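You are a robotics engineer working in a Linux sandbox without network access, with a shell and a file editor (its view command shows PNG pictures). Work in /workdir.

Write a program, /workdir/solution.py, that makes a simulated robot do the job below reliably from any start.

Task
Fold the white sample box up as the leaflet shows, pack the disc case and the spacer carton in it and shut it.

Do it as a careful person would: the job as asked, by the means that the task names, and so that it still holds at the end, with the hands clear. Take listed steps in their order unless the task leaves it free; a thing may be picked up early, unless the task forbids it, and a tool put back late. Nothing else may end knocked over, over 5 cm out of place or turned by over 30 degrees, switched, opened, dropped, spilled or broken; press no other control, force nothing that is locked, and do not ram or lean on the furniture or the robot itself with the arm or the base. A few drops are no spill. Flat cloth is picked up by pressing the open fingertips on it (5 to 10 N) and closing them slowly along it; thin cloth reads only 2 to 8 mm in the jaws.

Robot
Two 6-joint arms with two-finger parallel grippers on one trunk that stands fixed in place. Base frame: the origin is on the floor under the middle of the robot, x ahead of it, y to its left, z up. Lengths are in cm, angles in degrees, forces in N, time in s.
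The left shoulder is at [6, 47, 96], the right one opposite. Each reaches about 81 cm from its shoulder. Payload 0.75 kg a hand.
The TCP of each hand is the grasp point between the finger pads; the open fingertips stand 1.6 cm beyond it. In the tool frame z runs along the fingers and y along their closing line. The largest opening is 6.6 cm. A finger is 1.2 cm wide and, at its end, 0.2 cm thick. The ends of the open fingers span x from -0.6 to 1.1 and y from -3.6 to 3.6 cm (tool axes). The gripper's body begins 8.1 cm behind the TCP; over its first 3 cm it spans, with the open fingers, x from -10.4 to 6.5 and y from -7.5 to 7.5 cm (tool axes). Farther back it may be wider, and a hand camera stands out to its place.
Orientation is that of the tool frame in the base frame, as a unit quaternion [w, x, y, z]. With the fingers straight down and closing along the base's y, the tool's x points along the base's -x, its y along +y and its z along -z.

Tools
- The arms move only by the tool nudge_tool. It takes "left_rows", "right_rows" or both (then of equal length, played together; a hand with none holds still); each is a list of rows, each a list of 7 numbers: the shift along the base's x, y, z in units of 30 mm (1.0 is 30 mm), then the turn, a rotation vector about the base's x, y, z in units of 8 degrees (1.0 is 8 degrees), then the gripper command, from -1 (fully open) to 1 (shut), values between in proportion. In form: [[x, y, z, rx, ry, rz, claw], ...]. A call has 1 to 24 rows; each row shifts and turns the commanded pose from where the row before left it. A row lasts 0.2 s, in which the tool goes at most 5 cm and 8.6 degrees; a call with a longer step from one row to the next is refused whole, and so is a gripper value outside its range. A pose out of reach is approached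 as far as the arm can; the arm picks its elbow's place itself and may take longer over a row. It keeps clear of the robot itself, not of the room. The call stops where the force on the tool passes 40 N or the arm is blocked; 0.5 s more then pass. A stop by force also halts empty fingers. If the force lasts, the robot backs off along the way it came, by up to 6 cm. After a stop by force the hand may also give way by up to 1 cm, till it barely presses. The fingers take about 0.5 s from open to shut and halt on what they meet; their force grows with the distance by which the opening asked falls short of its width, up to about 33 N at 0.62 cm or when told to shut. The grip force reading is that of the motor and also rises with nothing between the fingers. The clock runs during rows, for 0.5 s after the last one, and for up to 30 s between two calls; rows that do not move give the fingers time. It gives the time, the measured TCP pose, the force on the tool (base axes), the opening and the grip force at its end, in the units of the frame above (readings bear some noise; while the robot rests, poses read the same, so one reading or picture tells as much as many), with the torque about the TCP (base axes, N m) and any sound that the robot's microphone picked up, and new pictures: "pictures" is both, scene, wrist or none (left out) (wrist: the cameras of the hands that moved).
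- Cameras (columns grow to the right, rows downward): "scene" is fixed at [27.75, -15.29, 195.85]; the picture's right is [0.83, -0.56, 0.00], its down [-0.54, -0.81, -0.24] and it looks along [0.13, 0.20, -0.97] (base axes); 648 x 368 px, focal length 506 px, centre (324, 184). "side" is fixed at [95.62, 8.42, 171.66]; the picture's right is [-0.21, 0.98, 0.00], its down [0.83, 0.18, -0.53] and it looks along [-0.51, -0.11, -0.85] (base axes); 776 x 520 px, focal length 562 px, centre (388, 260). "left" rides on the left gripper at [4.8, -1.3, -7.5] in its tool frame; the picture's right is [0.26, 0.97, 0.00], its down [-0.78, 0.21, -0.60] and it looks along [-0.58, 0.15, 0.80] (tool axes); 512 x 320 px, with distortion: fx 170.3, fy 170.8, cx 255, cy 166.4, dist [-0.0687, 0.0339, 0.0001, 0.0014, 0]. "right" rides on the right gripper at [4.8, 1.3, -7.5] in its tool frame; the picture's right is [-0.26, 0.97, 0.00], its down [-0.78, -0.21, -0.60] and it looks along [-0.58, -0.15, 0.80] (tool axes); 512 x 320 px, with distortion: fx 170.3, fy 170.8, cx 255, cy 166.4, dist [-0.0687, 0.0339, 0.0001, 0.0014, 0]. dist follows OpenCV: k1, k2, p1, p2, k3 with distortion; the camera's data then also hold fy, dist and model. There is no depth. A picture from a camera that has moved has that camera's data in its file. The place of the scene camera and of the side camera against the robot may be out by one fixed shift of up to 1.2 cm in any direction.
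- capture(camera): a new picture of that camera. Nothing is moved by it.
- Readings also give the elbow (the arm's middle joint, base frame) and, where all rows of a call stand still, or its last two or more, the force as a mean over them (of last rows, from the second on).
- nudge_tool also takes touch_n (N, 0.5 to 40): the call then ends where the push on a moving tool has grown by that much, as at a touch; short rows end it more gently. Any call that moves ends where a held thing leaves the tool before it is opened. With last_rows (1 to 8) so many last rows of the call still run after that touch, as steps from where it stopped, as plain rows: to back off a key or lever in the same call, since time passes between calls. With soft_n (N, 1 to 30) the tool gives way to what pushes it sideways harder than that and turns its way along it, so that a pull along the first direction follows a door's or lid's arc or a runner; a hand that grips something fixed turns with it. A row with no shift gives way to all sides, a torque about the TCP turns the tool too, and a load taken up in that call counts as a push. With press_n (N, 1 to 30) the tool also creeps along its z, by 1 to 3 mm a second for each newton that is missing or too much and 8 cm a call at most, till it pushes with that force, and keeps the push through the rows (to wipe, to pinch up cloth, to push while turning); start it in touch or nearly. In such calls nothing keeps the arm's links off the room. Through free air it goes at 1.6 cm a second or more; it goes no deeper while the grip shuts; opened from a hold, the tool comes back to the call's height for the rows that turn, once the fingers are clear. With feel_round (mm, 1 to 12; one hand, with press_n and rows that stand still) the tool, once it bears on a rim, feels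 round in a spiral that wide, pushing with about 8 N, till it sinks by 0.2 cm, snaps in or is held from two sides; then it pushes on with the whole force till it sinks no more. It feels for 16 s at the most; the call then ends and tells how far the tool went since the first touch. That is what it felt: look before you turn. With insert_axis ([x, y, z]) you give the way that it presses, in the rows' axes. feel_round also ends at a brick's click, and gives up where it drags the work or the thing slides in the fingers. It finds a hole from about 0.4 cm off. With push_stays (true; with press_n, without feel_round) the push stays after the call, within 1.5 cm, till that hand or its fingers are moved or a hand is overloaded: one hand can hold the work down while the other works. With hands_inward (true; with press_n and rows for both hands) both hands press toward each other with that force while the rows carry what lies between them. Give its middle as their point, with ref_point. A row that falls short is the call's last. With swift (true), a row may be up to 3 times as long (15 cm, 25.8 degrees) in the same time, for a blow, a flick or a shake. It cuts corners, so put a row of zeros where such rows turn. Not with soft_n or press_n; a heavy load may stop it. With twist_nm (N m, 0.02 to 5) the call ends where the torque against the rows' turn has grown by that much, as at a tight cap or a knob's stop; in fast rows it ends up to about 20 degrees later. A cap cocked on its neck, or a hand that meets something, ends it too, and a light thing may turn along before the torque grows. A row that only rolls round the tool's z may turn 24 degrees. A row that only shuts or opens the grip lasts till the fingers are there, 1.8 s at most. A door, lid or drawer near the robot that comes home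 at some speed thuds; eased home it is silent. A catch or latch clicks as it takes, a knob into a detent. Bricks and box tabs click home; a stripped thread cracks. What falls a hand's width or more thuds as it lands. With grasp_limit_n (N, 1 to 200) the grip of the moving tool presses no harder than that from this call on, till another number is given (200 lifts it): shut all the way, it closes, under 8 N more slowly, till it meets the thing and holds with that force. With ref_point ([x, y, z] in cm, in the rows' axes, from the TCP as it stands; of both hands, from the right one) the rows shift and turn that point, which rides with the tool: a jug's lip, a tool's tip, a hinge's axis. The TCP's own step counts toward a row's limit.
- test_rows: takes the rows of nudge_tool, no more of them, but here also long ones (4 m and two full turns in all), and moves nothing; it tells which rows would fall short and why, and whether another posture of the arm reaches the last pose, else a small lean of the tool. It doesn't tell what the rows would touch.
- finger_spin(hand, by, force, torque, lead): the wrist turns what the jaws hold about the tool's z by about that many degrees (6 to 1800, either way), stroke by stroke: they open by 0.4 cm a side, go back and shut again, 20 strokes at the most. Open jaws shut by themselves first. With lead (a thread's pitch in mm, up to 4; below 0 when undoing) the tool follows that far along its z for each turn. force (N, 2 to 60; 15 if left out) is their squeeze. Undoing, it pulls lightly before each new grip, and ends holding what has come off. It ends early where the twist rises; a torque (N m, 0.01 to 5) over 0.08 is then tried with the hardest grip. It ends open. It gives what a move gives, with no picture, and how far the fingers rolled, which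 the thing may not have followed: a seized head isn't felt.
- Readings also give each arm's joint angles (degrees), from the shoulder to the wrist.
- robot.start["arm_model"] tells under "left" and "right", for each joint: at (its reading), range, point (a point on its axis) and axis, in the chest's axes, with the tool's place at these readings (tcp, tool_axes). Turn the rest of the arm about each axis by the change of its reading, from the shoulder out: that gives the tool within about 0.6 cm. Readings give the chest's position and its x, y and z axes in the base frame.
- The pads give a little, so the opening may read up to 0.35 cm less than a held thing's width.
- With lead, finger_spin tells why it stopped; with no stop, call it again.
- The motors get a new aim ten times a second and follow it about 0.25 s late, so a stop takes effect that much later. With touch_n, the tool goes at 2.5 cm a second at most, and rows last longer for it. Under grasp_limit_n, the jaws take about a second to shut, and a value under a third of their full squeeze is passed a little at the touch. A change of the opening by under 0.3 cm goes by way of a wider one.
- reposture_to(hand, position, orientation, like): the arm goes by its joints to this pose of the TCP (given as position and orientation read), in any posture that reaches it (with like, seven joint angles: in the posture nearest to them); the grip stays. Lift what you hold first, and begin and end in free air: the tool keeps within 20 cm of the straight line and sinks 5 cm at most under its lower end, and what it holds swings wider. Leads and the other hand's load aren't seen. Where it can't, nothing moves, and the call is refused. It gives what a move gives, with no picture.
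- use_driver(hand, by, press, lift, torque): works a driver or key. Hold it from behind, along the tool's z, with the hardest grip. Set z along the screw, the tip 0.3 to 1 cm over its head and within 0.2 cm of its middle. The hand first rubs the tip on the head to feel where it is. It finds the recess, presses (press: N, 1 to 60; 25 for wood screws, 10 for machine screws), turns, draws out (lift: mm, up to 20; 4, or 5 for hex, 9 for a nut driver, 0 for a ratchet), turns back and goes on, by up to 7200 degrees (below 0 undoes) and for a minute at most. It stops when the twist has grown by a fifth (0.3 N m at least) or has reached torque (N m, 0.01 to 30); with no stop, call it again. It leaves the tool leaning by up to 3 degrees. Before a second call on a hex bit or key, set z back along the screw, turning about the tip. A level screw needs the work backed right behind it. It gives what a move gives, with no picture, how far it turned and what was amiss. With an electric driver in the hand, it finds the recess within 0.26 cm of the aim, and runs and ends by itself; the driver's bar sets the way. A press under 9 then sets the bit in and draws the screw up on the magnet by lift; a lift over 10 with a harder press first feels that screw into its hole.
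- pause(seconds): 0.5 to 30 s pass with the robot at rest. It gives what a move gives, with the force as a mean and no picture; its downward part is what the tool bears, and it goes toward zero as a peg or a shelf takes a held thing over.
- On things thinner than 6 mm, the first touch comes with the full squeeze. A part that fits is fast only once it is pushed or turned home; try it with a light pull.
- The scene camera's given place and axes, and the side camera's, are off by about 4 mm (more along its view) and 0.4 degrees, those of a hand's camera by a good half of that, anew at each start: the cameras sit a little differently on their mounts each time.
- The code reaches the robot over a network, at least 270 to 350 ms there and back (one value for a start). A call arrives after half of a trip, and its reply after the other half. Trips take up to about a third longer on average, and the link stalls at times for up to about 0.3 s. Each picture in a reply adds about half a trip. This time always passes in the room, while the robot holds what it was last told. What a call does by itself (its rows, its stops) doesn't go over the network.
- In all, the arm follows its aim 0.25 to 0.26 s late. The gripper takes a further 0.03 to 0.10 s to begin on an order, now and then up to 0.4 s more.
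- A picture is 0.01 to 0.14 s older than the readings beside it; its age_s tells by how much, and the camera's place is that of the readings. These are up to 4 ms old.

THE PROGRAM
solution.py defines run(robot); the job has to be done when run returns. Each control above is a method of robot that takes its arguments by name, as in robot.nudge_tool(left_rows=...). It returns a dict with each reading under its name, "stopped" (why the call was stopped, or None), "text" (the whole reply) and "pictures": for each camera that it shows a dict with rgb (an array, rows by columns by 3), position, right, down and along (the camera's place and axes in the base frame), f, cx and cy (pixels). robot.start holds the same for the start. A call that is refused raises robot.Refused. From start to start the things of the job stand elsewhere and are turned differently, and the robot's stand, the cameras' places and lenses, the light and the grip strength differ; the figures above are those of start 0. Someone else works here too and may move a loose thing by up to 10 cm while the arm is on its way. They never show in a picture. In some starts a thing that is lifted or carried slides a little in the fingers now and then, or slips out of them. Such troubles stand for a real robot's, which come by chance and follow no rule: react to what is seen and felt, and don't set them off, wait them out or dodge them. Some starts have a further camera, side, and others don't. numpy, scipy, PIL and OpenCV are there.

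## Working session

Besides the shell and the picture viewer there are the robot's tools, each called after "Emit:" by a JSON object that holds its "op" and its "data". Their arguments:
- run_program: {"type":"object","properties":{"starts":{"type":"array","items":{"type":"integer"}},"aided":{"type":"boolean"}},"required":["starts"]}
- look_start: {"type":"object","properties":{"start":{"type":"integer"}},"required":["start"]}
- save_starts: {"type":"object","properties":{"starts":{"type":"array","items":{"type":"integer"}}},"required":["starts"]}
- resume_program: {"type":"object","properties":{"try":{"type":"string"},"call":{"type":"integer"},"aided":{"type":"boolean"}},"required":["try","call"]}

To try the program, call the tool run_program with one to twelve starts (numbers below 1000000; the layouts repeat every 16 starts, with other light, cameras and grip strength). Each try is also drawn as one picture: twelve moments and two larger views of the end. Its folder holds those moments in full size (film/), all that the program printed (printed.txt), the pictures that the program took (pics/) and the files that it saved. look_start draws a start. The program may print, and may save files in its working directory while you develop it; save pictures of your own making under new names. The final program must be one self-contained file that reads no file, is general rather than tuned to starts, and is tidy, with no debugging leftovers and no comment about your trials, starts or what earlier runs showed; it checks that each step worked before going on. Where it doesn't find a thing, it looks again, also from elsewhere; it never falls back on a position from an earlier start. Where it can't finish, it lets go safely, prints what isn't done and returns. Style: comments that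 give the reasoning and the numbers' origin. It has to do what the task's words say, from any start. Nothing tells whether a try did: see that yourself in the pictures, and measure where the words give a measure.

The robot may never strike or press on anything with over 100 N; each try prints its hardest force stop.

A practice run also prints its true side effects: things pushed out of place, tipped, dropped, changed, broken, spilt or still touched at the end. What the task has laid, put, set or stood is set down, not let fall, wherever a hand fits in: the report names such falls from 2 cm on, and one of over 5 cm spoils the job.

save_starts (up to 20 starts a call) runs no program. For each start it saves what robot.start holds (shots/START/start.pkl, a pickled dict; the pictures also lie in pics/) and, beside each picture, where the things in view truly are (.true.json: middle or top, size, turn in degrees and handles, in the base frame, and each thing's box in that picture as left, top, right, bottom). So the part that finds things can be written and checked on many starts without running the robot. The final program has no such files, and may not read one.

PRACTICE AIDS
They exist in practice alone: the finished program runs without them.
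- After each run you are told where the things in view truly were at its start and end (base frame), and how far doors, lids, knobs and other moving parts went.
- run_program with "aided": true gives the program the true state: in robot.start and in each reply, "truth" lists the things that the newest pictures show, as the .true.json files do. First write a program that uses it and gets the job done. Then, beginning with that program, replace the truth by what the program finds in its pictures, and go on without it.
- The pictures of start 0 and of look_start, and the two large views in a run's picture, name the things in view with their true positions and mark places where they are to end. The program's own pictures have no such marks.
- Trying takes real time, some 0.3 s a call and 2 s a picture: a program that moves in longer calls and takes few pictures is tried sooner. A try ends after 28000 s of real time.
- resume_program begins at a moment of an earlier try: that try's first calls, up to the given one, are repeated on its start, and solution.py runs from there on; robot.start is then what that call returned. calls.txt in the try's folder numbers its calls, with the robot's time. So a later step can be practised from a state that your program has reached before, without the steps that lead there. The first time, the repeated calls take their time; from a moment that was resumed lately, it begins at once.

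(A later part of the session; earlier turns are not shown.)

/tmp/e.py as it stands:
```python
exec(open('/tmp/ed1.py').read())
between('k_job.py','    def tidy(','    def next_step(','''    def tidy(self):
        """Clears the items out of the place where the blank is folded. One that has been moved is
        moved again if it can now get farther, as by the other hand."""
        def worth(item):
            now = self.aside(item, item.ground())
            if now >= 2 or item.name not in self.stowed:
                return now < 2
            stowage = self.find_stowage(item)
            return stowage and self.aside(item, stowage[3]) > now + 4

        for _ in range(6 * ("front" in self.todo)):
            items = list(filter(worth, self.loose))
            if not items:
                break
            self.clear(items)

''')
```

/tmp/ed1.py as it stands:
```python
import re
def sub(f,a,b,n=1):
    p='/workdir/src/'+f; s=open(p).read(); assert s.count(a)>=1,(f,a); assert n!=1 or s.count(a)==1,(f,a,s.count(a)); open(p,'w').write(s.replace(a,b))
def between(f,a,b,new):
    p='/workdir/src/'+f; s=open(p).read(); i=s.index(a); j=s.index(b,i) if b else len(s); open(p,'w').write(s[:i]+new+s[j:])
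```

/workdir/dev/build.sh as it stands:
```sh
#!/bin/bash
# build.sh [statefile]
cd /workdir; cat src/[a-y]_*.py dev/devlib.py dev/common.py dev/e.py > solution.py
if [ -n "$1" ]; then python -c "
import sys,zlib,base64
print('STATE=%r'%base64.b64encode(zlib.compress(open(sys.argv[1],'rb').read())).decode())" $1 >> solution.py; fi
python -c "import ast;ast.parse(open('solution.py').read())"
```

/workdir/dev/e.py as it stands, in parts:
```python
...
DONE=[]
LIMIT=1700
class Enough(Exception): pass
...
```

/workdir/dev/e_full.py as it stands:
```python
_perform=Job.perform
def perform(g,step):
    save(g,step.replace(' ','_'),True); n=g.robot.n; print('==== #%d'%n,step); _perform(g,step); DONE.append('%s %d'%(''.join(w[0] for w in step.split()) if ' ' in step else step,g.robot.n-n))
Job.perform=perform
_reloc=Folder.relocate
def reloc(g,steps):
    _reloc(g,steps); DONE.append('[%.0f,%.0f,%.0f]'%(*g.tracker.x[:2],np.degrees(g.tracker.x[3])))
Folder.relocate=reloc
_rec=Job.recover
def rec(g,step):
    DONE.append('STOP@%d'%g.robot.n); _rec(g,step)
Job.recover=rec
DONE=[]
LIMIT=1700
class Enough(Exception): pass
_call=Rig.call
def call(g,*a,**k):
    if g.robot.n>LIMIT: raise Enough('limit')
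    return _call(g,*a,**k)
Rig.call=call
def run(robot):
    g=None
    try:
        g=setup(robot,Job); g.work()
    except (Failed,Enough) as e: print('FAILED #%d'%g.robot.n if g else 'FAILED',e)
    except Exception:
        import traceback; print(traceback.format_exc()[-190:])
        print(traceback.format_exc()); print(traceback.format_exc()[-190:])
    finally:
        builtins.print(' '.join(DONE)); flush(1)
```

```bash
cd /workdir; dev/last 'back|lid|tuck|LBE|RBE' 'seen|STOP|====|over|hover| in |pressed|low|push [0-9]|chose' 90 | tail -n +14 | sed -E 's/ gap [0-9.]+ g[0-9]+//' | awk '/hover/{h=1} / in /{h=0} !(h&&/push/)' | head -44
```

```text
 #1170 push 3.8 F [ 1. -2. -0.] miss [0.06 0.06 0.13] LBE=90 back=90 lid=69 RBE=90 tuck=117
 #1171 push 2.5 F [-1. -2. -0.] miss [0.05 0.1 0.17] LBE=90 back=90 lid=69 RBE=90 tuck=117
 #1173 push 1.2 F [ 1. -1. -1.] miss [-0.1 0.19 0.17] LBE=90 back=89 lid=73 RBE=90 tuck=116
 #1174 in 171.5 F [-1. 2. 4.] miss [0.1 0.23 0.31] LBE=89 back=87 lid=82 RBE=89 tuck=123
 #1174 STOP test 0.0 F [-1. 2. 4.] miss [0.1 0.23 0.31] LBE=89 back=87 lid=82 RBE=89 tuck=123
 #1177 seen 77 59 0.8 F [1. 1. 1.] miss [-0.19 0.2 0.03] LBE=89 back=78 lid=58 RBE=89 tuck=86
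 #1180 seen 55 41 0.9 F [0. 0. 0.] miss [-0.11 0.25 0.01] LBE=87 back=50 lid=46 RBE=87 tuck=86
#1180 chose ('left', (([-18., 8., 24.]), ([-0., -0., 1.]), ([0., 1., 0.])))
 #1182 seen 50 46 0.9 F [ 0. -2. -1.] miss [-0.17 -0.09 -0.21] LBE=87 back=50 lid=46 RBE=87 tuck=86
==== #1185 lid
#1185 chose ('left', (0, ([-0. , 0.62, 0.79]), ([ 0. , 0.79, -0.62]))) ('right', (([ 0. , -8.65, 5.67]), ([-0. , -0.57, 0.82]), ([-1., 0., 0.])))
 #1203 low 52.0 F [0. 1. 0.] miss [ 0.07 -0.04 0.15] LBE=87 back=51 lid=48 RBE=87 tuck=86 box 38.8 0.3 1
 #1204 push 1.2 F [ 1. 1. -0.] miss [ 0.08 -0.04 0.14] LBE=88 back=61 lid=49 RBE=88 tuck=86 box 38.8 0.3 1
 #1205 push 2.4 F [ 1. -0. -0.] miss [0.03 0.02 0.21] LBE=88 back=70 lid=49 RBE=88 tuck=86 box 38.8 0.3 1
 #1206 push 2.5 F [ 1. -0. 0.] miss [0.03 0.1 0.16] LBE=89 back=77 lid=53 RBE=89 tuck=86 box 38.8 0.3 1
 #1207 push 1.6 F [ 1. -0. 0.] miss [-0.03 0.01 0.14] LBE=89 back=85 lid=56 RBE=89 tuck=86 box 38.8 0.3 1
 #1208 push 1.2 F [1. 0. 1.] miss [-0.04 -0.02 0.16] LBE=89 back=85 lid=56 RBE=89 tuck=86 box 38.8 0.3 1
 #1209 over 143.0 F [0. 0. 0.] miss [0.09 0.02 0.13] LBE=89 back=84 lid=56 RBE=89 tuck=86 box 38.8 0.3 1
 #1210 over 143.0 F [ 1. -0. -1.] miss [-0.14 0.05 0.06] LBE=89 back=84 lid=60 RBE=89 tuck=85 box 38.8 0.3 1
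 #1212 hover 162.0 F [-0. -1. 0.] miss [-0.14 -0.05 -0.02] LBE=89 back=86 lid=76 RBE=89 tuck=85
 #1222 in 171.5 F [ 1. -0. -0.] miss [ 0.03 -0.02 0.16] LBE=89 back=87 lid=84 RBE=89 tuck=96
 #1222 STOP test 1.0 F [ 1. -0. -0.] miss [ 0.03 -0.02 0.16] LBE=89 back=87 lid=84 RBE=89 tuck=96
 #1225 seen 76 62 0.8 F [ 1. -0. 0.] miss [ 0.03 -0.11 0.22] LBE=89 back=79 lid=58 RBE=89 tuck=86
 #1228 seen 59 41 0.9 F [ 0. -0. -0.] miss [0.06 0.07 0.27] LBE=87 back=51 lid=48 RBE=87 tuck=86
#1228 chose ('left', (([-18., 8., 24.]), ([-0., -0., 1.]), ([0., 1., 0.])))
 #1230 seen 51 49 0.8 F [0. 1. 0.] miss [-0.21 0.11 -0.19] LBE=87 back=51 lid=48 RBE=87 tuck=86
==== #1233 lid
#1233 chose ('left', (0, ([-0. , 0.62, 0.79]), ([ 0. , 0.79, -0.62]))) ('right', (([ 0. , -8.65, 5.67]), ([-0. , -0.57, 0.82]), ([-1., 0., 0.])))
 #1247 low 52.0 F [-1. 1. 0.] miss [0.11 0.01 0.01] LBE=87 back=51 lid=49 RBE=87 tuck=86
 #1248 push 1.0 F [ 1. 0. -0.] miss [ 0.15 0.14 -0.09] LBE=87 back=60 lid=50 RBE=88 tuck=86
 #1249 push 1.1 F [-0. 1. -0.] miss [ 0.05 -0.01 -0.07] LBE=88 back=70 lid=54 RBE=88 tuck=86
 #1250 push 1.7 F [-1. 1. -0.] miss [-0.02 0.07 -0.01] LBE=89 back=79 lid=54 RBE=89 tuck=86
 #1251 push 0.9 F [-2. 2. 1.] miss [-0.02 0.04 -0.08] LBE=89 back=85 lid=59 RBE=89 tuck=86
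 #1252 push 0.9 F [-1. 2. -1.] miss [-0.02 0.04 -0.06] LBE=89 back=85 lid=59 RBE=89 tuck=86
 #1253 over 143.0 F [ 1. -1. -2.] miss [0.1 0.08 0.16] LBE=89 back=83 lid=58 RBE=89 tuck=86
 #1254 over 143.0 F [-1. 1. 0.] miss [-0.08 0.18 -0.09] LBE=89 back=83 lid=62 RBE=89 tuck=86
 #1256 hover 162.0 F [-2. 2. 1.] miss [-0.05 0.03 0.15] LBE=89 back=86 lid=76 RBE=89 tuck=86
 #1264 in 171.5 F [ 1. -1. 1.] miss [ 0.06 -0.03 0. ] LBE=89 back=87 lid=85 RBE=89 tuck=92
 #1266 pressed 0.0 F [ 5. -5. 8.] miss [-0.1 0.14 -0.5 ] LBE=90 back=88 lid=95 RBE=90 tuck=86
 #1269 seen 90 89 0.8 F [ 0. -0. -1.] miss [-0.01 -0.02 0.09] LBE=90 back=88 lid=94 RBE=90 tuck=86
 #1272 seen 94 75 0.8 F [ 0. -0. -1.] miss [ 0.2 0.03 -0.1 ] LBE=90 back=88 lid=94 RBE=90 tuck=86
#1272 chose ('left', (([-18., 8., 24.]), ([-0., -0., 1.]), ([0., 1., 0.])))
 #1274 seen 90 91 0.9 F [-1. 1. -2.] miss [-0.3 -0.12 0.24] LBE=90 back=88 lid=94 RBE=90 tuck=86
```

```bash
cd /workdir; sed -i 's/^LIMIT=1700/LIMIT=1800/' dev/e_full.py; cp dev/e_full.py dev/e.py; dev/build.sh; cp -r src bak/src_1136; timeout 280 python3 dev/fake.py 9 2>&1 | tail -3 | cut -c1-300
```

```text
ls 44 rs 45 lbe 16 rbe 15 lfe 15 rfe 15 [42,2,42] inner 51 raise 16 front 41 [48,2,28] tuck 43 lw 34 rw 34 back 17 dc 16 sc 16 lid 35
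   #514 heard click
```

Emit:
{"op": "run_program", "data": {"starts": [153,154,155,156,157,158,159,160,161,162,163,164], "aided": true}}

```text
start 153: the program ran to its end; ended at 2907 s after 1355 calls; force stops 1, the hardest at 40 N; side effects: none; picture: runs/086_start153/film.png
truly, at the start (base frame, cm): white sample box middle [39.9, 0.0, 74.1], turned -7.0 degrees; disc case middle [37.9, -31.0, 75.1], turned -148.0 degrees; white sample box inside top [39.9, 0.2, 74.3], turned -7.0 degrees; spacer carton middle [52.0, -32.1, 75.1], turned -54.0 degrees; white sample box inner wall middle [37.8, -17.3, 74.1], turned to -0.0 degrees (shut 90.0, open 0.0); white sample box left side middle [28.3, 1.5, 74.1], turned to -0.0 degrees (shut 90.0, open 0.0); white sample box wall top middle [38.1, -14.5, 74.1], turned to -0.0 degrees (shut 90.0, open 0.0); white sample box left front ear middle [26.9, -10.2, 74.1], turned to -0.0 degrees (shut 90.0, open 0.0); white sample box left back ear middle [29.7, 13.0, 74.1], turned to 0.0 degrees (shut 90.0, open 0.0); white sample box front wall middle [38.5, -11.6, 74.1], turned to -0.0 degrees (shut 90.0, open 0.0); white sample box back wall middle [41.3, 11.7, 74.1], turned to -0.0 degrees (shut 90.0, open 0.0); white sample box right front ear middle [50.1, -13.0, 74.1], turned to -0.0 degrees (shut 90.0, open 0.0); white sample box right side middle [51.5, -1.4, 74.1], turned to 0.0 degrees (shut 90.0, open 0.0); white sample box left lid wing middle [32.1, 24.4, 74.1], turned to 0.0 degrees (shut 90.0, open 0.0); white sample box right back ear middle [52.9, 10.2, 74.1], turned to 0.0 degrees (shut 90.0, open 0.0); white sample box lid middle [42.7, 22.8, 74.1], turned to 0.0 degrees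 (shut 90.0, open 0.0)
truly, at the end (base frame, cm): white sample box middle [38.4, -6.0, 74.2], turned -8.0 degrees; disc case middle [37.9, -31.0, 75.1], turned -148.0 degrees; white sample box inside top [38.4, -5.8, 74.3], turned -8.0 degrees; spacer carton middle [52.0, -32.1, 75.1], turned -54.0 degrees; white sample box left back ear middle [33.4, 3.7, 76.7], turned to 87.9 degrees (shut 90.0, open 0.0); white sample box left side middle [29.3, -4.7, 76.7], turned to 90.2 degrees (shut 90.0, open 0.0); white sample box left lid wing middle [33.3, 18.2, 76.1], turned to 97.8 degrees (shut 90.0, open 0.0); white sample box back wall middle [40.0, 5.6, 74.2], turned to -0.0 degrees (shut 90.0, open 0.0); white sample box wall top middle [37.1, -14.8, 79.2], turned to 91.4 degrees (shut 90.0, open 0.0); white sample box right back ear middle [45.9, 1.9, 76.7], turned to 88.3 degrees (shut 90.0, open 0.0); white sample box inner wall middle [37.2, -14.4, 76.7], turned to 87.8 degrees (shut 90.0, open 0.0); white sample box front wall middle [37.1, -15.1, 76.7], turned to 89.4 degrees (shut 90.0, open 0.0); white sample box lid middle [41.6, 16.7, 74.1], turned to 0.0 degrees (shut 90.0, open 0.0); white sample box right side middle [47.5, -7.3, 76.7], turned to 89.6 degrees (shut 90.0, open 0.0); white sample box lid flap middle [42.9, 25.5, 76.2], turned to 82.9 degrees (shut 90.0, open 0.0); white sample box right lid wing middle [50.0, 15.8, 76.1], turned to 98.4 degrees (shut 90.0, open 0.0)
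truly, parts that move: white sample box inner wall turns from 90 (shut) to 0 (open) degrees: -0 at the start, -0 to 113.5 on the way, 87.8 at the end; white sample box left side turns from 90 (shut) to 0 (open) degrees: -0 at the start, -0 to 161.9 on the way, 90.2 at the end; white sample box wall top turns from 90 (shut) to 0 (open) degrees: -0 at the start, -0.1 to 93.6 on the way, 91.4 at the end; white sample box left front ear turns from 90 (shut) to 0 (open) degrees: -0 at the start, -76.4 to 155.2 on the way, 89.6 at the end; white sample box left back ear turns from 90 (shut) to 0 (open) degrees: 0 at the start, -76.8 to 155.7 on the way, 87.9 at the end; white sample box front wall turns from 90 (shut) to 0 (open) degrees: -0 at the start, -0.3 to 90.5 on the way, 89.4 at the end; white sample box back wall turns from 90 (shut) to 0 (open) degrees: -0 at the start, -1.7 to 0.9 on the way, -0 at the end; white sample box right front ear turns from 90 (shut) to 0 (open) degrees: -0 at the start, -77.2 to 153.8 on the way, 89.6 at the end
ls 124 rs 183 lbe 20 rbe 23 lfe 18 rfe 19 [40,-6,-38] inner 145 raise 19 STOP@650 front 52 tuck 96 [39,-6,-11] [41,-7,-7] lw 155 rw 95 STOP@1065 [39,-6,-10] lw 40 STOP@1121 lw 18 STOP@1159 lw 18 STOP@1197 lw 20 STOP@1233 lw 21 STOP@1274 lw 19 STOP@1313 lw 18
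FAILED #1351 the left wing has been knocked back

start 154: the program ran to its end; ended at 2944 s after 1448 calls; force stops 9, the hardest at 53 N; side effects: none; picture: runs/086_start154/film.png
truly, at the start (base frame, cm): white sample box middle [38.2, 12.2, 74.1], turned 64.0 degrees; disc case middle [54.4, -17.8, 75.1], turned 141.0 degrees; white sample box inside top [38.0, 12.3, 74.3], turned 64.0 degrees; spacer carton middle [65.3, -11.6, 75.1], turned -88.0 degrees; white sample box back wall middle [27.6, 17.3, 74.1], turned to -0.0 degrees (shut 90.0, open 0.0); white sample box left side middle [33.1, 1.6, 74.1], turned to 0.0 degrees (shut 90.0, open 0.0); white sample box left back ear middle [22.6, 6.7, 74.1], turned to 0.0 degrees (shut 90.0, open 0.0); white sample box right side middle [43.3, 22.8, 74.1], turned to 0.0 degrees (shut 90.0, open 0.0); white sample box right back ear middle [32.8, 27.8, 74.1], turned to 0.0 degrees (shut 90.0, open 0.0); white sample box lid middle [17.5, 22.1, 74.1], turned to 0.0 degrees (shut 90.0, open 0.0); white sample box front wall middle [48.8, 7.1, 74.1], turned to -0.0 degrees (shut 90.0, open 0.0); white sample box left lid wing middle [12.6, 12.7, 74.1], turned to 0.0 degrees (shut 90.0, open 0.0); white sample box left front ear middle [43.7, -3.4, 74.1], turned to -0.0 degrees (shut 90.0, open 0.0); white sample box wall top middle [51.4, 5.9, 74.1], turned to -0.0 degrees (shut 90.0, open 0.0); white sample box right lid wing middle [21.9, 31.9, 74.1], turned to 0.0 degrees (shut 90.0, open 0.0); white sample box right front ear middle [53.9, 17.6, 74.1], turned to -0.0 degrees (shut 90.0, open 0.0)
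truly, at the end (base frame, cm): white sample box middle [45.4, -1.7, 74.1], turned 27.0 degrees; disc case middle [43.1, 2.4, 75.4], turned -160.0 degrees; white sample box inside top [45.3, -1.6, 74.3], turned 27.0 degrees; spacer carton middle [46.7, -4.4, 75.4], turned -154.0 degrees; leaflet middle [55.7, 42.2, 87.3], turned -49.0 degrees; white sample box left front ear middle [43.9, -12.4, 76.7], turned to 89.6 degrees (shut 90.0, open 0.0)
truly, parts that move: white sample box back wall turns from 90 (shut) to 0 (open) degrees: -0 at the start, -1.7 to 90.5 on the way, 87.7 at the end; white sample box left side turns from 90 (shut) to 0 (open) degrees: 0 at the start, 0 to 160.8 on the way, 90.2 at the end; white sample box left back ear turns from 90 (shut) to 0 (open) degrees: 0 at the start, -72.4 to 154.4 on the way, 89.5 at the end; white sample box right side turns from 90 (shut) to 0 (open) degrees: 0 at the start, 0 to 162.2 on the way, 90.4 at the end; white sample box right back ear turns from 90 (shut) to 0 (open) degrees: 0 at the start, -78.1 to 152.4 on the way, 89.5 at the end; white sample box lid turns from 90 (shut) to 0 (open) degrees: 0 at the start, -1.4 to 94.5 on the way, 94.5 at the end; white sample box front wall turns from 90 (shut) to 0 (open) degrees: -0 at the start, -0.3 to 90.6 on the way, 89.4 at the end; white sample box left lid wing turns from 90 (shut) to 0 (open) degrees: 0 at the start, 0 to 159.2 on the way, 89.7 at the end
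ls 177 rs 118 [42,-2,17] lbe 31 STOP@409 [42,-4,18] rbe 34 lfe 21 rfe 18 inner 133 raise 18 [36,3,28] front 58 tuck 320 [46,-0,21] lw 114 rw 117 back 20 dc 31 STOP@1314 sc 79 lid 42
   #1445 seen 87 94 1.0 gap 6.60 g0 F [ 1. -1.  0.] miss [-0.08 -0.03  0.03] back=88 LS=90 LBE=90 RS=90 RBE=90 lid=94 front=89 LW=90 LFE=90 top=90 RW=96 RFE=90 inner=89 tuck=85 box 45.4 -1.7 0

start 155: the program ran to its end; ended at 2284 s after 1120 calls; force stops 0; side effects: none; picture: runs/086_start155/film.png
truly, at the start (base frame, cm): white sample box middle [42.6, 0.5, 74.1], turned -14.0 degrees; disc case middle [35.1, -26.1, 75.1], turned -91.0 degrees; white sample box inside top [42.7, 0.7, 74.3], turned -14.0 degrees; spacer carton middle [53.4, -31.3, 75.1], turned 77.0 degrees; white sample box left side middle [31.3, 3.3, 74.1], turned to 0.0 degrees (shut 90.0, open 0.0); white sample box left back ear middle [34.0, 14.7, 74.1], turned to 0.0 degrees (shut 90.0, open 0.0); white sample box left front ear middle [28.5, -8.1, 74.1], turned to -0.0 degrees (shut 90.0, open 0.0); white sample box back wall middle [45.4, 11.9, 74.1], turned to -0.0 degrees (shut 90.0, open 0.0); white sample box front wall middle [39.9, -10.9, 74.1], turned to -0.0 degrees (shut 90.0, open 0.0); white sample box wall top middle [39.2, -13.7, 74.1], turned to -0.0 degrees (shut 90.0, open 0.0); white sample box right side middle [54.0, -2.2, 74.1], turned to 0.0 degrees (shut 90.0, open 0.0); white sample box inner wall middle [38.5, -16.4, 74.1], turned to -0.0 degrees (shut 90.0, open 0.0); white sample box left lid wing middle [37.7, 25.7, 74.1], turned to 0.0 degrees (shut 90.0, open 0.0); white sample box right back ear middle [56.8, 9.1, 74.1], turned to 0.0 degrees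 (shut 90.0, open 0.0); white sample box lid middle [48.1, 22.8, 74.1], turned to 0.0 degrees (shut 90.0, open 0.0); white sample box right front ear middle [51.2, -13.6, 74.1], turned to -0.0 degrees (shut 90.0, open 0.0)
truly, at the end (base frame, cm): white sample box middle [40.1, -3.3, 74.1], turned -5.0 degrees; disc case middle [40.3, 0.8, 75.4], turned -4.0 degrees; white sample box inside top [40.1, -3.1, 74.3], turned -5.0 degrees; spacer carton middle [39.7, -6.2, 75.4], turned 175.0 degrees; white sample box wall top middle [39.3, -12.1, 79.3], turned to 76.8 degrees (shut 90.0, open 0.0); white sample box left front ear middle [33.1, -11.5, 76.7], turned to 89.6 degrees (shut 90.0, open 0.0); white sample box front wall middle [39.3, -12.4, 76.7], turned to 89.6 degrees (shut 90.0, open 0.0); white sample box inner wall middle [39.4, -11.7, 76.9], turned to 102.2 degrees (shut 90.0, open 0.0); white sample box lid flap middle [39.4, -11.3, 76.5], turned to 85.3 degrees (shut 90.0, open 0.0); white sample box right front ear middle [45.5, -12.6, 76.7], turned to 89.6 degrees (shut 90.0, open 0.0)
truly, parts that move: white sample box left side turns from 90 (shut) to 0 (open) degrees: 0 at the start, 0 to 162.1 on the way, 89.7 at the end; white sample box left back ear turns from 90 (shut) to 0 (open) degrees: 0 at the start, -77.6 to 155.3 on the way, 89.9 at the end; white sample box left front ear turns from 90 (shut) to 0 (open) degrees: -0 at the start, -77.2 to 153.7 on the way, 89.6 at the end; white sample box back wall turns from 90 (shut) to 0 (open) degrees: -0 at the start, -1.1 to 90.5 on the way, 87.7 at the end; white sample box front wall turns from 90 (shut) to 0 (open) degrees: -0 at the start, -0.3 to 90.6 on the way, 89.6 at the end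; white sample box wall top turns from 90 (shut) to 0 (open) degrees: -0 at the start, -0.1 to 86.5 on the way, 76.8 at the end; white sample box right side turns from 90 (shut) to 0 (open) degrees: 0 at the start, 0 to 161.4 on the way, 89.7 at the end; white sample box inner wall turns from 90 (shut) to 0 (open) degrees: -0 at the start, -0.1 to 155 on the way, 102.2 at the end
rs 173 ls 121 lbe 20 rbe 21 lfe 21 [40,-4,-9] rfe 33 inner 113 raise 20 front 51 tuck 112 lw 77 rw 124 STOP@965 lw 14 back 22 dc 33 sc 23 lid 46
   #1115 seen 86 94 0.9 gap 6.61 g0 F [-0. -1. -1.] miss [-0.26 -0.12 -0.07] LS=90 LBE=90 LFE=90 back=88 front=90 top=77 RS=90 inner=102 LW=90 RBE=90 lid=94 RFE=90 tuck=85 RW=95 box 40.1 -3.3 0

start 156: the program ran to its end; ended at 2583 s after 1345 calls; force stops 1, the hardest at 40 N; side effects: none; picture: runs/086_start156/film.png
truly, at the start (base frame, cm): white sample box middle [34.5, 3.1, 74.1], turned -12.0 degrees; disc case middle [27.3, -31.9, 75.1], turned -112.0 degrees; white sample box inside top [34.6, 3.3, 74.3], turned -12.0 degrees; spacer carton middle [40.0, -34.6, 75.1], turned 139.0 degrees; white sample box back wall middle [36.9, 14.6, 74.1], turned to -0.0 degrees (shut 90.0, open 0.0); white sample box right side middle [46.0, 0.7, 74.1], turned to 0.0 degrees (shut 90.0, open 0.0); white sample box left side middle [23.1, 5.5, 74.1], turned to 0.0 degrees (shut 90.0, open 0.0); white sample box front wall middle [32.2, -8.4, 74.1], turned to -0.0 degrees (shut 90.0, open 0.0); white sample box wall top middle [31.6, -11.2, 74.1], turned to -0.0 degrees (shut 90.0, open 0.0); white sample box right back ear middle [48.4, 12.2, 74.1], turned to 0.0 degrees (shut 90.0, open 0.0); white sample box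 left back ear middle [25.4, 16.9, 74.1], turned to 0.0 degrees (shut 90.0, open 0.0); white sample box right front ear middle [43.6, -10.8, 74.1], turned to -0.0 degrees (shut 90.0, open 0.0); white sample box left front ear middle [20.7, -6.0, 74.1], turned to -0.0 degrees (shut 90.0, open 0.0); white sample box inner wall middle [31.0, -14.0, 74.1], turned to -0.0 degrees (shut 90.0, open 0.0); white sample box lid middle [39.2, 25.6, 74.1], turned to 0.0 degrees (shut 90.0, open 0.0); white sample box right lid wing middle [49.7, 23.7, 74.1], turned to 0.0 degrees (shut 90.0, open 0.0)
truly, at the end (base frame, cm): white sample box middle [37.9, 2.5, 74.1], turned -3.0 degrees; white sample box inside top [37.9, 2.7, 74.3], turned -3.0 degrees; spacer carton middle [37.9, -0.4, 75.4], turned -3.0 degrees; white sample box left back ear middle [32.1, 11.7, 76.7], turned to 89.5 degrees (shut 90.0, open 0.0); white sample box back wall middle [38.4, 11.8, 76.7], turned to 87.7 degrees (shut 90.0, open 0.0); white sample box wall top middle [37.5, -6.3, 79.2], turned to 90.8 degrees (shut 90.0, open 0.0); white sample box right back ear middle [44.6, 11.0, 76.7], turned to 89.5 degrees (shut 90.0, open 0.0); white sample box left front ear middle [31.3, -6.0, 76.7], turned to 89.6 degrees (shut 90.0, open 0.0)
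truly, parts that move: white sample box back wall turns from 90 (shut) to 0 (open) degrees: -0 at the start, -1.3 to 90.5 on the way, 87.7 at the end; white sample box right side turns from 90 (shut) to 0 (open) degrees: 0 at the start, 0 to 162.1 on the way, 90.7 at the end; white sample box left side turns from 90 (shut) to 0 (open) degrees: 0 at the start, 0 to 162 on the way, 90.3 at the end; white sample box front wall turns from 90 (shut) to 0 (open) degrees: -0 at the start, -0.2 to 90.6 on the way, 89.4 at the end; white sample box wall top turns from 90 (shut) to 0 (open) degrees: -0 at the start, -0.1 to 93.8 on the way, 90.8 at the end; white sample box right back ear turns from 90 (shut) to 0 (open) degrees: 0 at the start, -77.5 to 155.4 on the way, 89.5 at the end; white sample box left back ear turns from 90 (shut) to 0 (open) degrees: 0 at the start, -77.3 to 157.4 on the way, 89.5 at the end; white sample box right front ear turns from 90 (shut) to 0 (open) degrees: -0 at the start, -77.1 to 153.7 on the way, 89.6 at the end
STOP@133 tuck 172 [42,15,-16] ls 139 rs 123 lbe 20 rbe 26 lfe 28 rfe 22 inner 172 [41,3,-12] raise 35 front 64 lw 125 [40,3,-10] rw 115 back 25 dc 48 sc 29 lid 46
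   #1343 seen 88 94 0.9 gap 6.58 g0 F [-0. -0. -1.] miss [-0.06 -0.03 -0.13] back=88 RS=91 LS=90 front=89 top=91 RBE=90 LBE=90 RFE=90 LFE=90 inner=88 lid=94 RW=97 LW=90 tuck=85 box 37.9 2.5 0

start 157: the program ran to its end; ended at 2773 s after 1314 calls; force stops 2, the hardest at 44 N; side effects: none; picture: runs/086_start157/film.png
truly, at the start (base frame, cm): white sample box middle [47.1, 4.7, 74.1], turned 3.0 degrees; disc case middle [39.6, -33.0, 75.1], turned -32.0 degrees; white sample box inside top [47.1, 4.9, 74.3], turned 3.0 degrees; spacer carton middle [52.2, -33.0, 75.1], turned 98.0 degrees; white sample box left side middle [35.4, 4.2, 74.1], turned to 0.0 degrees (shut 90.0, open 0.0); white sample box left back ear middle [34.9, 15.8, 74.1], turned to 0.0 degrees (shut 90.0, open 0.0); white sample box left front ear middle [36.0, -7.6, 74.1], turned to -0.0 degrees (shut 90.0, open 0.0); white sample box back wall middle [46.6, 16.4, 74.1], turned to -0.0 degrees (shut 90.0, open 0.0); white sample box front wall middle [47.7, -7.0, 74.1], turned to -0.0 degrees (shut 90.0, open 0.0); white sample box wall top middle [47.8, -9.9, 74.1], turned to -0.0 degrees (shut 90.0, open 0.0); white sample box left lid wing middle [35.4, 27.4, 74.1], turned to 0.0 degrees (shut 90.0, open 0.0); white sample box inner wall middle [47.9, -12.7, 74.1], turned to -0.0 degrees (shut 90.0, open 0.0); white sample box right side middle [58.8, 5.2, 74.1], turned to 0.0 degrees (shut 90.0, open 0.0); white sample box lid middle [46.1, 27.6, 74.1], turned to 0.0 degrees (shut 90.0, open 0.0); white sample box right back ear middle [58.3, 16.9, 74.1], turned to 0.0 degrees (shut 90.0, open 0.0); white sample box right front ear middle [59.3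, -6.5, 74.1], turned to -0.0 degrees (shut 90.0, open 0.0)
truly, at the end (base frame, cm): white sample box inside top [35.2, -1.4, 74.3], turned -1.0 degrees; white sample box wall top middle [35.1, -10.4, 79.3], turned to 78.6 degrees (shut 90.0, open 0.0); white sample box front wall middle [35.1, -10.7, 76.7], turned to 89.6 degrees (shut 90.0, open 0.0); white sample box inner wall middle [35.1, -10.0, 76.9], turned to 100.4 degrees (shut 90.0, open 0.0); white sample box lid flap middle [35.1, -9.6, 76.6], turned to 85.6 degrees (shut 90.0, open 0.0); white sample box back wall middle [35.3, 7.7, 76.7], turned to 87.7 degrees (shut 90.0, open 0.0); white sample box right front ear middle [41.3, -10.5, 76.7], turned to 89.6 degrees (shut 90.0, open 0.0)
truly, parts that move: white sample box left side turns from 90 (shut) to 0 (open) degrees: 0 at the start, 0 to 162.1 on the way, 90.6 at the end; white sample box left back ear turns from 90 (shut) to 0 (open) degrees: 0 at the start, -77.6 to 157 on the way, 89.5 at the end; white sample box left front ear turns from 90 (shut) to 0 (open) degrees: -0 at the start, -77.2 to 151.7 on the way, 89.6 at the end; white sample box back wall turns from 90 (shut) to 0 (open) degrees: -0 at the start, -1.2 to 90.5 on the way, 87.7 at the end; white sample box front wall turns from 90 (shut) to 0 (open) degrees: -0 at the start, -0.2 to 90.6 on the way, 89.6 at the end; white sample box wall top turns from 90 (shut) to 0 (open) degrees: -0 at the start, -0.6 to 83.7 on the way, 78.6 at the end; white sample box left lid wing turns from 90 (shut) to 0 (open) degrees: 0 at the start, 0 to 160.4 on the way, 95.2 at the end; white sample box inner wall turns from 90 (shut) to 0 (open) degrees: -0 at the start, -0 to 154.8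 on the way, 100.4 at the end
tuck 93 [42,-4,-4] ls 122 rs 166 lbe 24 rbe 21 lfe 21 rfe 23 inner 137 raise 17 front 47 [39,-2,-11] lw 122 rw 141 back 23 dc 27 sc 27 STOP@1103 STOP@1134 STOP@1164 STOP@1194 STOP@1224 STOP@1254 STOP@1284
FAILED #1314 the box is not to be seen

start 158: the program ran to its end; ended at 2354 s after 1128 calls; force stops 1, the hardest at 40 N; side effects: none; picture: runs/086_start158/film.png
truly, at the start (base frame, cm): white sample box middle [41.3, 2.4, 74.1], turned 34.0 degrees; disc case middle [25.4, -27.9, 75.1], turned -103.0 degrees; white sample box inside top [41.2, 2.6, 74.3], turned 34.0 degrees; spacer carton middle [41.2, -35.6, 75.1], turned -22.0 degrees; white sample box left side middle [31.5, -4.1, 74.1], turned to 0.0 degrees (shut 90.0, open 0.0); white sample box back wall middle [34.8, 12.2, 74.1], turned to -0.0 degrees (shut 90.0, open 0.0); white sample box left back ear middle [25.1, 5.7, 74.1], turned to 0.0 degrees (shut 90.0, open 0.0); white sample box front wall middle [47.8, -7.3, 74.1], turned to -0.0 degrees (shut 90.0, open 0.0); white sample box right side middle [51.0, 8.9, 74.1], turned to 0.0 degrees (shut 90.0, open 0.0); white sample box left front ear middle [38.0, -13.8, 74.1], turned to -0.0 degrees (shut 90.0, open 0.0); white sample box right back ear middle [44.5, 18.6, 74.1], turned to 0.0 degrees (shut 90.0, open 0.0); white sample box wall top middle [49.4, -9.7, 74.1], turned to -0.0 degrees (shut 90.0, open 0.0); white sample box lid middle [28.6, 21.5, 74.1], turned to 0.0 degrees (shut 90.0, open 0.0); white sample box left lid wing middle [19.5, 15.9, 74.1], turned to 0.0 degrees (shut 90.0, open 0.0); white sample box inner wall middle [50.9, -12.1, 74.1], turned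 to -0.0 degrees (shut 90.0, open 0.0); white sample box right front ear middle [57.5, -0.9, 74.1], turned to -0.0 degrees (shut 90.0, open 0.0)
truly, at the end (base frame, cm): white sample box middle [42.7, -3.6, 74.1], turned 3.0 degrees; disc case middle [42.4, 0.2, 75.4], turned 3.0 degrees; white sample box inside top [42.7, -3.4, 74.3], turned 3.0 degrees; spacer carton middle [43.0, -6.6, 75.4], turned -178.0 degrees; white sample box left front ear middle [37.0, -12.7, 76.7], turned to 89.6 degrees (shut 90.0, open 0.0); white sample box wall top middle [43.2, -12.4, 79.3], turned to 84.5 degrees (shut 90.0, open 0.0); white sample box front wall middle [43.2, -12.8, 76.7], turned to 89.5 degrees (shut 90.0, open 0.0); white sample box inner wall middle [43.1, -12.1, 76.8], turned to 94.6 degrees (shut 90.0, open 0.0); white sample box lid flap middle [43.1, -11.6, 76.5], turned to 85.3 degrees (shut 90.0, open 0.0)
truly, parts that move: white sample box left side turns from 90 (shut) to 0 (open) degrees: 0 at the start, 0 to 161.6 on the way, 90.4 at the end; white sample box back wall turns from 90 (shut) to 0 (open) degrees: -0 at the start, -1.4 to 90.5 on the way, 87.7 at the end; white sample box left back ear turns from 90 (shut) to 0 (open) degrees: 0 at the start, -75.9 to 154 on the way, 89.5 at the end; white sample box front wall turns from 90 (shut) to 0 (open) degrees: -0 at the start, -0.2 to 90.7 on the way, 89.5 at the end; white sample box right side turns from 90 (shut) to 0 (open) degrees: 0 at the start, 0 to 160.9 on the way, 89.6 at the end; white sample box left front ear turns from 90 (shut) to 0 (open) degrees: -0 at the start, -75.5 to 152.5 on the way, 89.6 at the end; white sample box right back ear turns from 90 (shut) to 0 (open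) degrees: 0 at the start, -72.7 to 157.3 on the way, 89.5 at the end; white sample box wall top turns from 90 (shut) to 0 (open) degrees: -0 at the start, -0.1 to 86.5 on the way, 84.5 at the end
ls 134 rs 161 lbe 26 [41,-1,-0] rbe 33 lfe 20 rfe 19 [42,-3,0] inner 147 raise 22 front 53 tuck 99 lw 118 rw 99 back 21 dc 29 sc 27 lid 41
   #1126 seen 89 94 0.9 gap 6.60 g0 F [-1.  2. -2.] miss [ 0.04  0.25 -0.14] LS=90 back=88 LBE=90 front=90 RS=90 LFE=90 RBE=90 top=84 lid=94 LW=91 inner=95 RFE=90 tuck=85 RW=95 box 42.7 -3.6 0

start 159: the program ran to its end; ended at 3134 s after 1635 calls; force stops 3, the hardest at 45 N; side effects: none; picture: runs/086_start159/film.png
truly, at the start (base frame, cm): white sample box middle [30.5, 13.5, 74.1], turned 59.0 degrees; disc case middle [48.2, -5.1, 75.1], turned -160.0 degrees; white sample box inside top [30.4, 13.6, 74.3], turned 59.0 degrees; spacer carton middle [58.5, -9.1, 75.1], turned -130.0 degrees; white sample box right side middle [36.6, 23.6, 74.1], turned to 0.0 degrees (shut 90.0, open 0.0); white sample box right front ear middle [46.6, 17.4, 74.1], turned to -0.0 degrees (shut 90.0, open 0.0); white sample box front wall middle [40.5, 7.5, 74.1], turned to -0.0 degrees (shut 90.0, open 0.0); white sample box wall top middle [43.0, 6.0, 74.1], turned to -0.0 degrees (shut 90.0, open 0.0); white sample box inner wall middle [45.4, 4.5, 74.1], turned to -0.0 degrees (shut 90.0, open 0.0); white sample box right back ear middle [26.6, 29.6, 74.1], turned to 0.0 degrees (shut 90.0, open 0.0); white sample box back wall middle [20.5, 19.6, 74.1], turned to -0.0 degrees (shut 90.0, open 0.0); white sample box left side middle [24.4, 3.5, 74.1], turned to 0.0 degrees (shut 90.0, open 0.0); white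 sample box left front ear middle [34.5, -2.6, 74.1], turned to -0.0 degrees (shut 90.0, open 0.0); leaflet middle [54.9, 40.6, 87.3], turned -53.0 degrees; white sample box right lid wing middle [16.2, 34.8, 74.1], turned to 0.0 degrees (shut 90.0, open 0.0); white sample box lid middle [10.9, 25.5, 74.1], turned to 0.0 degrees (shut 90.0, open 0.0)
truly, at the end (base frame, cm): white sample box middle [45.9, 1.0, 74.1], turned 34.0 degrees; disc case middle [43.5, 3.9, 75.4], turned -147.0 degrees; white sample box inside top [45.8, 1.1, 74.3], turned 34.0 degrees; spacer carton middle [47.5, -1.5, 75.4], turned -147.0 degrees; leaflet middle [57.0, 43.0, 87.3], turned -49.0 degrees
truly, parts that move: white sample box right side turns from 90 (shut) to 0 (open) degrees: 0 at the start, 0 to 159.9 on the way, 89.9 at the end; white sample box right front ear turns from 90 (shut) to 0 (open) degrees: -0 at the start, -74.8 to 157.4 on the way, 89.6 at the end; white sample box front wall turns from 90 (shut) to 0 (open) degrees: -0 at the start, -0.6 to 90.6 on the way, 89.4 at the end; white sample box wall top turns from 90 (shut) to 0 (open) degrees: -0 at the start, -0.2 to 90.6 on the way, 88.3 at the end; white sample box inner wall turns from 90 (shut) to 0 (open) degrees: -0 at the start, -0 to 155 on the way, 90.9 at the end; white sample box right back ear turns from 90 (shut) to 0 (open) degrees: 0 at the start, -74.8 to 154.4 on the way, 89.5 at the end; white sample box back wall turns from 90 (shut) to 0 (open) degrees: -0 at the start, -2.1 to 90.5 on the way, 87.7 at the end; white sample box left side turns from 90 (shut) to 0 (open) degrees: 0 at the start, 0 to 162.4 on the way, 90.1 at the end
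STOP@490 ls 189 rs 96 [40,-1,14] lbe 36 rbe 17 lfe 19 rfe 21 inner 114 raise 20 front 53 tuck 88 [48,1,30] lw 127 rw 202 back 29 dc 36 sc 35 lid 40
   #1633 seen 88 94 1.0 gap 6.59 g0 F [ 1. -0.  0.] miss [ 0.18 -0.17  0.13] RS=90 RFE=90 front=89 top=88 inner=91 RBE=90 back=88 LS=90 LFE=90 RW=93 lid=94 LBE=90 LW=90 tuck=85 box 45.9 1.0 0

start 160: the program ran to its end; ended at 3064 s after 1562 calls; force stops 6, the hardest at 44 N; side effects: none; picture: runs/086_start160/film.png
truly, at the start (base frame, cm): white sample box middle [33.7, 9.0, 74.1], turned 36.0 degrees; disc case middle [61.1, -11.1, 75.1], turned -116.0 degrees; white sample box inside top [33.6, 9.1, 74.3], turned 36.0 degrees; spacer carton middle [65.5, 12.3, 75.1], turned -20.0 degrees; white sample box left front ear middle [31.2, -7.4, 74.1], turned to -0.0 degrees (shut 90.0, open 0.0); white sample box wall top middle [42.3, -2.8, 74.1], turned to -0.0 degrees (shut 90.0, open 0.0); white sample box right back ear middle [36.2, 25.3, 74.1], turned to 0.0 degrees (shut 90.0, open 0.0); white sample box front wall middle [40.6, -0.5, 74.1], turned to -0.0 degrees (shut 90.0, open 0.0); white sample box inner wall middle [44.0, -5.1, 74.1], turned to -0.0 degrees (shut 90.0, open 0.0); white sample box right side middle [43.1, 15.9, 74.1], turned to 0.0 degrees (shut 90.0, open 0.0); white sample box back wall middle [26.7, 18.4, 74.1], turned to -0.0 degrees (shut 90.0, open 0.0); white sample box left side middle [24.2, 2.0, 74.1], turned to 0.0 degrees (shut 90.0, open 0.0); white sample box right lid wing middle [28.5, 34.1, 74.1], turned to 0.0 degrees (shut 90.0, open 0.0); white sample box lid middle [20.1, 27.5, 74.1], turned to 0.0 degrees (shut 90.0, open 0.0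); white sample box right front ear middle [50.1, 6.4, 74.1], turned to -0.0 degrees (shut 90.0, open 0.0); white sample box left back ear middle [17.3, 11.5, 74.1], turned to 0.0 degrees (shut 90.0, open 0.0)
truly, at the end (base frame, cm): white sample box middle [41.8, -0.3, 74.1], turned 7.0 degrees; disc case middle [41.2, 4.1, 75.4], turned -179.0 degrees; white sample box inside top [41.7, -0.1, 74.3], turned 7.0 degrees; spacer carton middle [42.3, -3.2, 75.4], turned 6.0 degrees; leaflet middle [51.7, 46.5, 87.3], turned -38.0 degrees; white sample box left front ear middle [36.6, -9.8, 76.7], turned to 89.6 degrees (shut 90.0, open 0.0); white sample box wall top middle [42.8, -9.1, 79.3], turned to 83.1 degrees (shut 90.0, open 0.0); white sample box left back ear middle [34.5, 7.8, 76.7], turned to 89.5 degrees (shut 90.0, open 0.0); white sample box back wall middle [40.7, 8.9, 76.7], turned to 87.7 degrees (shut 90.0, open 0.0); white sample box front wall middle [42.8, -9.4, 76.7], turned to 89.5 degrees (shut 90.0, open 0.0)
truly, parts that move: white sample box left front ear turns from 90 (shut) to 0 (open) degrees: -0 at the start, -72.6 to 157.5 on the way, 89.6 at the end; white sample box wall top turns from 90 (shut) to 0 (open) degrees: -0 at the start, -0.3 to 93.8 on the way, 83.1 at the end; white sample box right back ear turns from 90 (shut) to 0 (open) degrees: 0 at the start, -77.6 to 159.4 on the way, 89.5 at the end; white sample box front wall turns from 90 (shut) to 0 (open) degrees: -0 at the start, -0.3 to 90.6 on the way, 89.5 at the end; white sample box inner wall turns from 90 (shut) to 0 (open) degrees: -0 at the start, -0 to 155.1 on the way, 96 at the end; white sample box right side turns from 90 (shut) to 0 (open) degrees: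 0 at the start, 0 to 162.1 on the way, 89.6 at the end; white sample box back wall turns from 90 (shut) to 0 (open) degrees: -0 at the start, -2.1 to 90.5 on the way, 87.7 at the end; white sample box left side turns from 90 (shut) to 0 (open) degrees: 0 at the start, 0 to 160.7 on the way, 89.7 at the end
rs 147 [43,-2,10] ls 153 lbe 22 rbe 28 lfe 26 rfe 20 [37,4,29] inner 222 raise 28 STOP@772 front 56 tuck 258 [44,-2,10] lw 120 rw 98 STOP@1323 lw 15 STOP@1351 lw 17 STOP@1382 lw 15 back 23 dc 33 [42,-0,6] sc 46 lid 49
   #1560 seen 88 96 0.7 gap 6.60 g0 F [ 0.  1. -0.] miss [0.11 0.15 0.07] LFE=90 top=83 RBE=90 front=90 inner=96 RS=90 back=88 LS=90 RW=96 lid=94 RFE=90 LBE=90 tuck=85 LW=90 box 41.8 -0.3 0

start 161: the program ran to its end; ended at 2701 s after 1323 calls; force stops 0; side effects: none; picture: runs/086_start161/film.png
truly, at the start (base frame, cm): white sample box middle [37.0, 10.0, 74.1], turned 51.0 degrees; disc case middle [58.3, -10.4, 75.1], turned 51.0 degrees; white sample box inside top [36.9, 10.1, 74.3], turned 51.0 degrees; spacer carton middle [68.9, -15.9, 75.1], turned 115.0 degrees; white sample box back wall middle [27.9, 17.4, 74.1], turned to -0.0 degrees (shut 90.0, open 0.0); white sample box right back ear middle [35.2, 26.5, 74.1], turned to 0.0 degrees (shut 90.0, open 0.0); white sample box right side middle [44.3, 19.2, 74.1], turned to 0.0 degrees (shut 90.0, open 0.0); white sample box left back ear middle [20.6, 8.2, 74.1], turned to 0.0 degrees (shut 90.0, open 0.0); white sample box left side middle [29.7, 0.9, 74.1], turned to 0.0 degrees (shut 90.0, open 0.0); white sample box lid middle [19.1, 24.4, 74.1], turned to 0.0 degrees (shut 90.0, open 0.0); white sample box right lid wing middle [25.6, 32.9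, 74.1], turned to 0.0 degrees (shut 90.0, open 0.0); white sample box front wall middle [46.1, 2.7, 74.1], turned to -0.0 degrees (shut 90.0, open 0.0); white sample box left lid wing middle [12.2, 16.3, 74.1], turned to 0.0 degrees (shut 90.0, open 0.0); white sample box right front ear middle [53.5, 11.8, 74.1], turned to -0.0 degrees (shut 90.0, open 0.0); white sample box wall top middle [48.4, 0.9, 74.1], turned to -0.0 degrees (shut 90.0, open 0.0); leaflet middle [58.6, 31.6, 87.3], turned -43.0 degrees
truly, at the end (base frame, cm): white sample box middle [42.5, -6.5, 74.1], turned 8.0 degrees; disc case middle [41.8, -2.5, 75.4], turned 9.0 degrees; white sample box inside top [42.5, -6.3, 74.3], turned 8.0 degrees; spacer carton middle [43.4, -9.0, 75.4], turned 9.0 degrees; white sample box left front ear middle [37.6, -16.1, 76.7], turned to 89.6 degrees (shut 90.0, open 0.0); white sample box wall top middle [43.8, -15.3, 79.3], turned to 90.5 degrees (shut 90.0, open 0.0); leaflet middle [58.6, 31.6, 87.3], turned -43.0 degrees; white sample box front wall middle [43.8, -15.6, 76.7], turned to 89.4 degrees (shut 90.0, open 0.0); white sample box inner wall middle [43.7, -14.9, 76.7], turned to 88.7 degrees (shut 90.0, open 0.0); white sample box lid flap middle [43.6, -14.4, 76.6], turned to 85.5 degrees (shut 90.0, open 0.0); white sample box left side middle [33.4, -7.8, 76.7], turned to 90.3 degrees (shut 90.0, open 0.0); white sample box left lid wing middle [33.8, -7.3, 76.9], turned to 89.9 degrees (shut 90.0, open 0.0); white sample box right front ear middle [49.9, -14.4, 76.7], turned to 89.6 degrees (shut 90.0, open 0.0)
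truly, parts that move: white sample box back wall turns from 90 (shut) to 0 (open) degrees: -0 at the start, -2 to 90.5 on the way, 87.7 at the end; white sample box right back ear turns from 90 (shut) to 0 (open) degrees: 0 at the start, -77.1 to 147.1 on the way, 89.5 at the end; white sample box right side turns from 90 (shut) to 0 (open) degrees: 0 at the start, 0 to 162 on the way, 89.6 at the end; white sample box left back ear turns from 90 (shut) to 0 (open) degrees: 0 at the start, -75 to 156.1 on the way, 89.5 at the end; white sample box left side turns from 90 (shut) to 0 (open) degrees: 0 at the start, 0 to 161.4 on the way, 90.3 at the end; white sample box lid turns from 90 (shut) to 0 (open) degrees: 0 at the start, -0.9 to 94.5 on the way, 94.3 at the end; white sample box right lid wing turns from 90 (shut) to 0 (open) degrees: 0 at the start, 0 to 162.8 on the way, 96.9 at the end; white sample box front wall turns from 90 (shut) to 0 (open) degrees: -0 at the start, -0.3 to 90.7 on the way, 89.4 at the end
ls 179 rs 126 [40,-3,23] lbe 31 STOP@420 [41,-5,25] STOP@450 [41,-7,26] rbe 35 lfe 18 rfe 26 inner 138 raise 20 [39,1,37] front 67 [49,1,44] tuck 122 lw 107 rw 93 [42,-7,8] back 38 dc 37 STOP@1170 STOP@1181 sc 90 lid 43
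   #1321 seen 88 94 0.9 gap 6.61 g0 F [ 1. -1.  0.] miss [-0.08 -0.01  0.07] back=88 RBE=90 RS=90 LBE=90 LS=90 lid=94 RW=97 front=89 LW=90 RFE=90 top=90 inner=89 LFE=90 tuck=86 box 42.5 -6.5 0

start 162: the program ran to its end; ended at 2504 s after 1216 calls; force stops 2, the hardest at 45 N; side effects: none; picture: runs/086_start162/film.png
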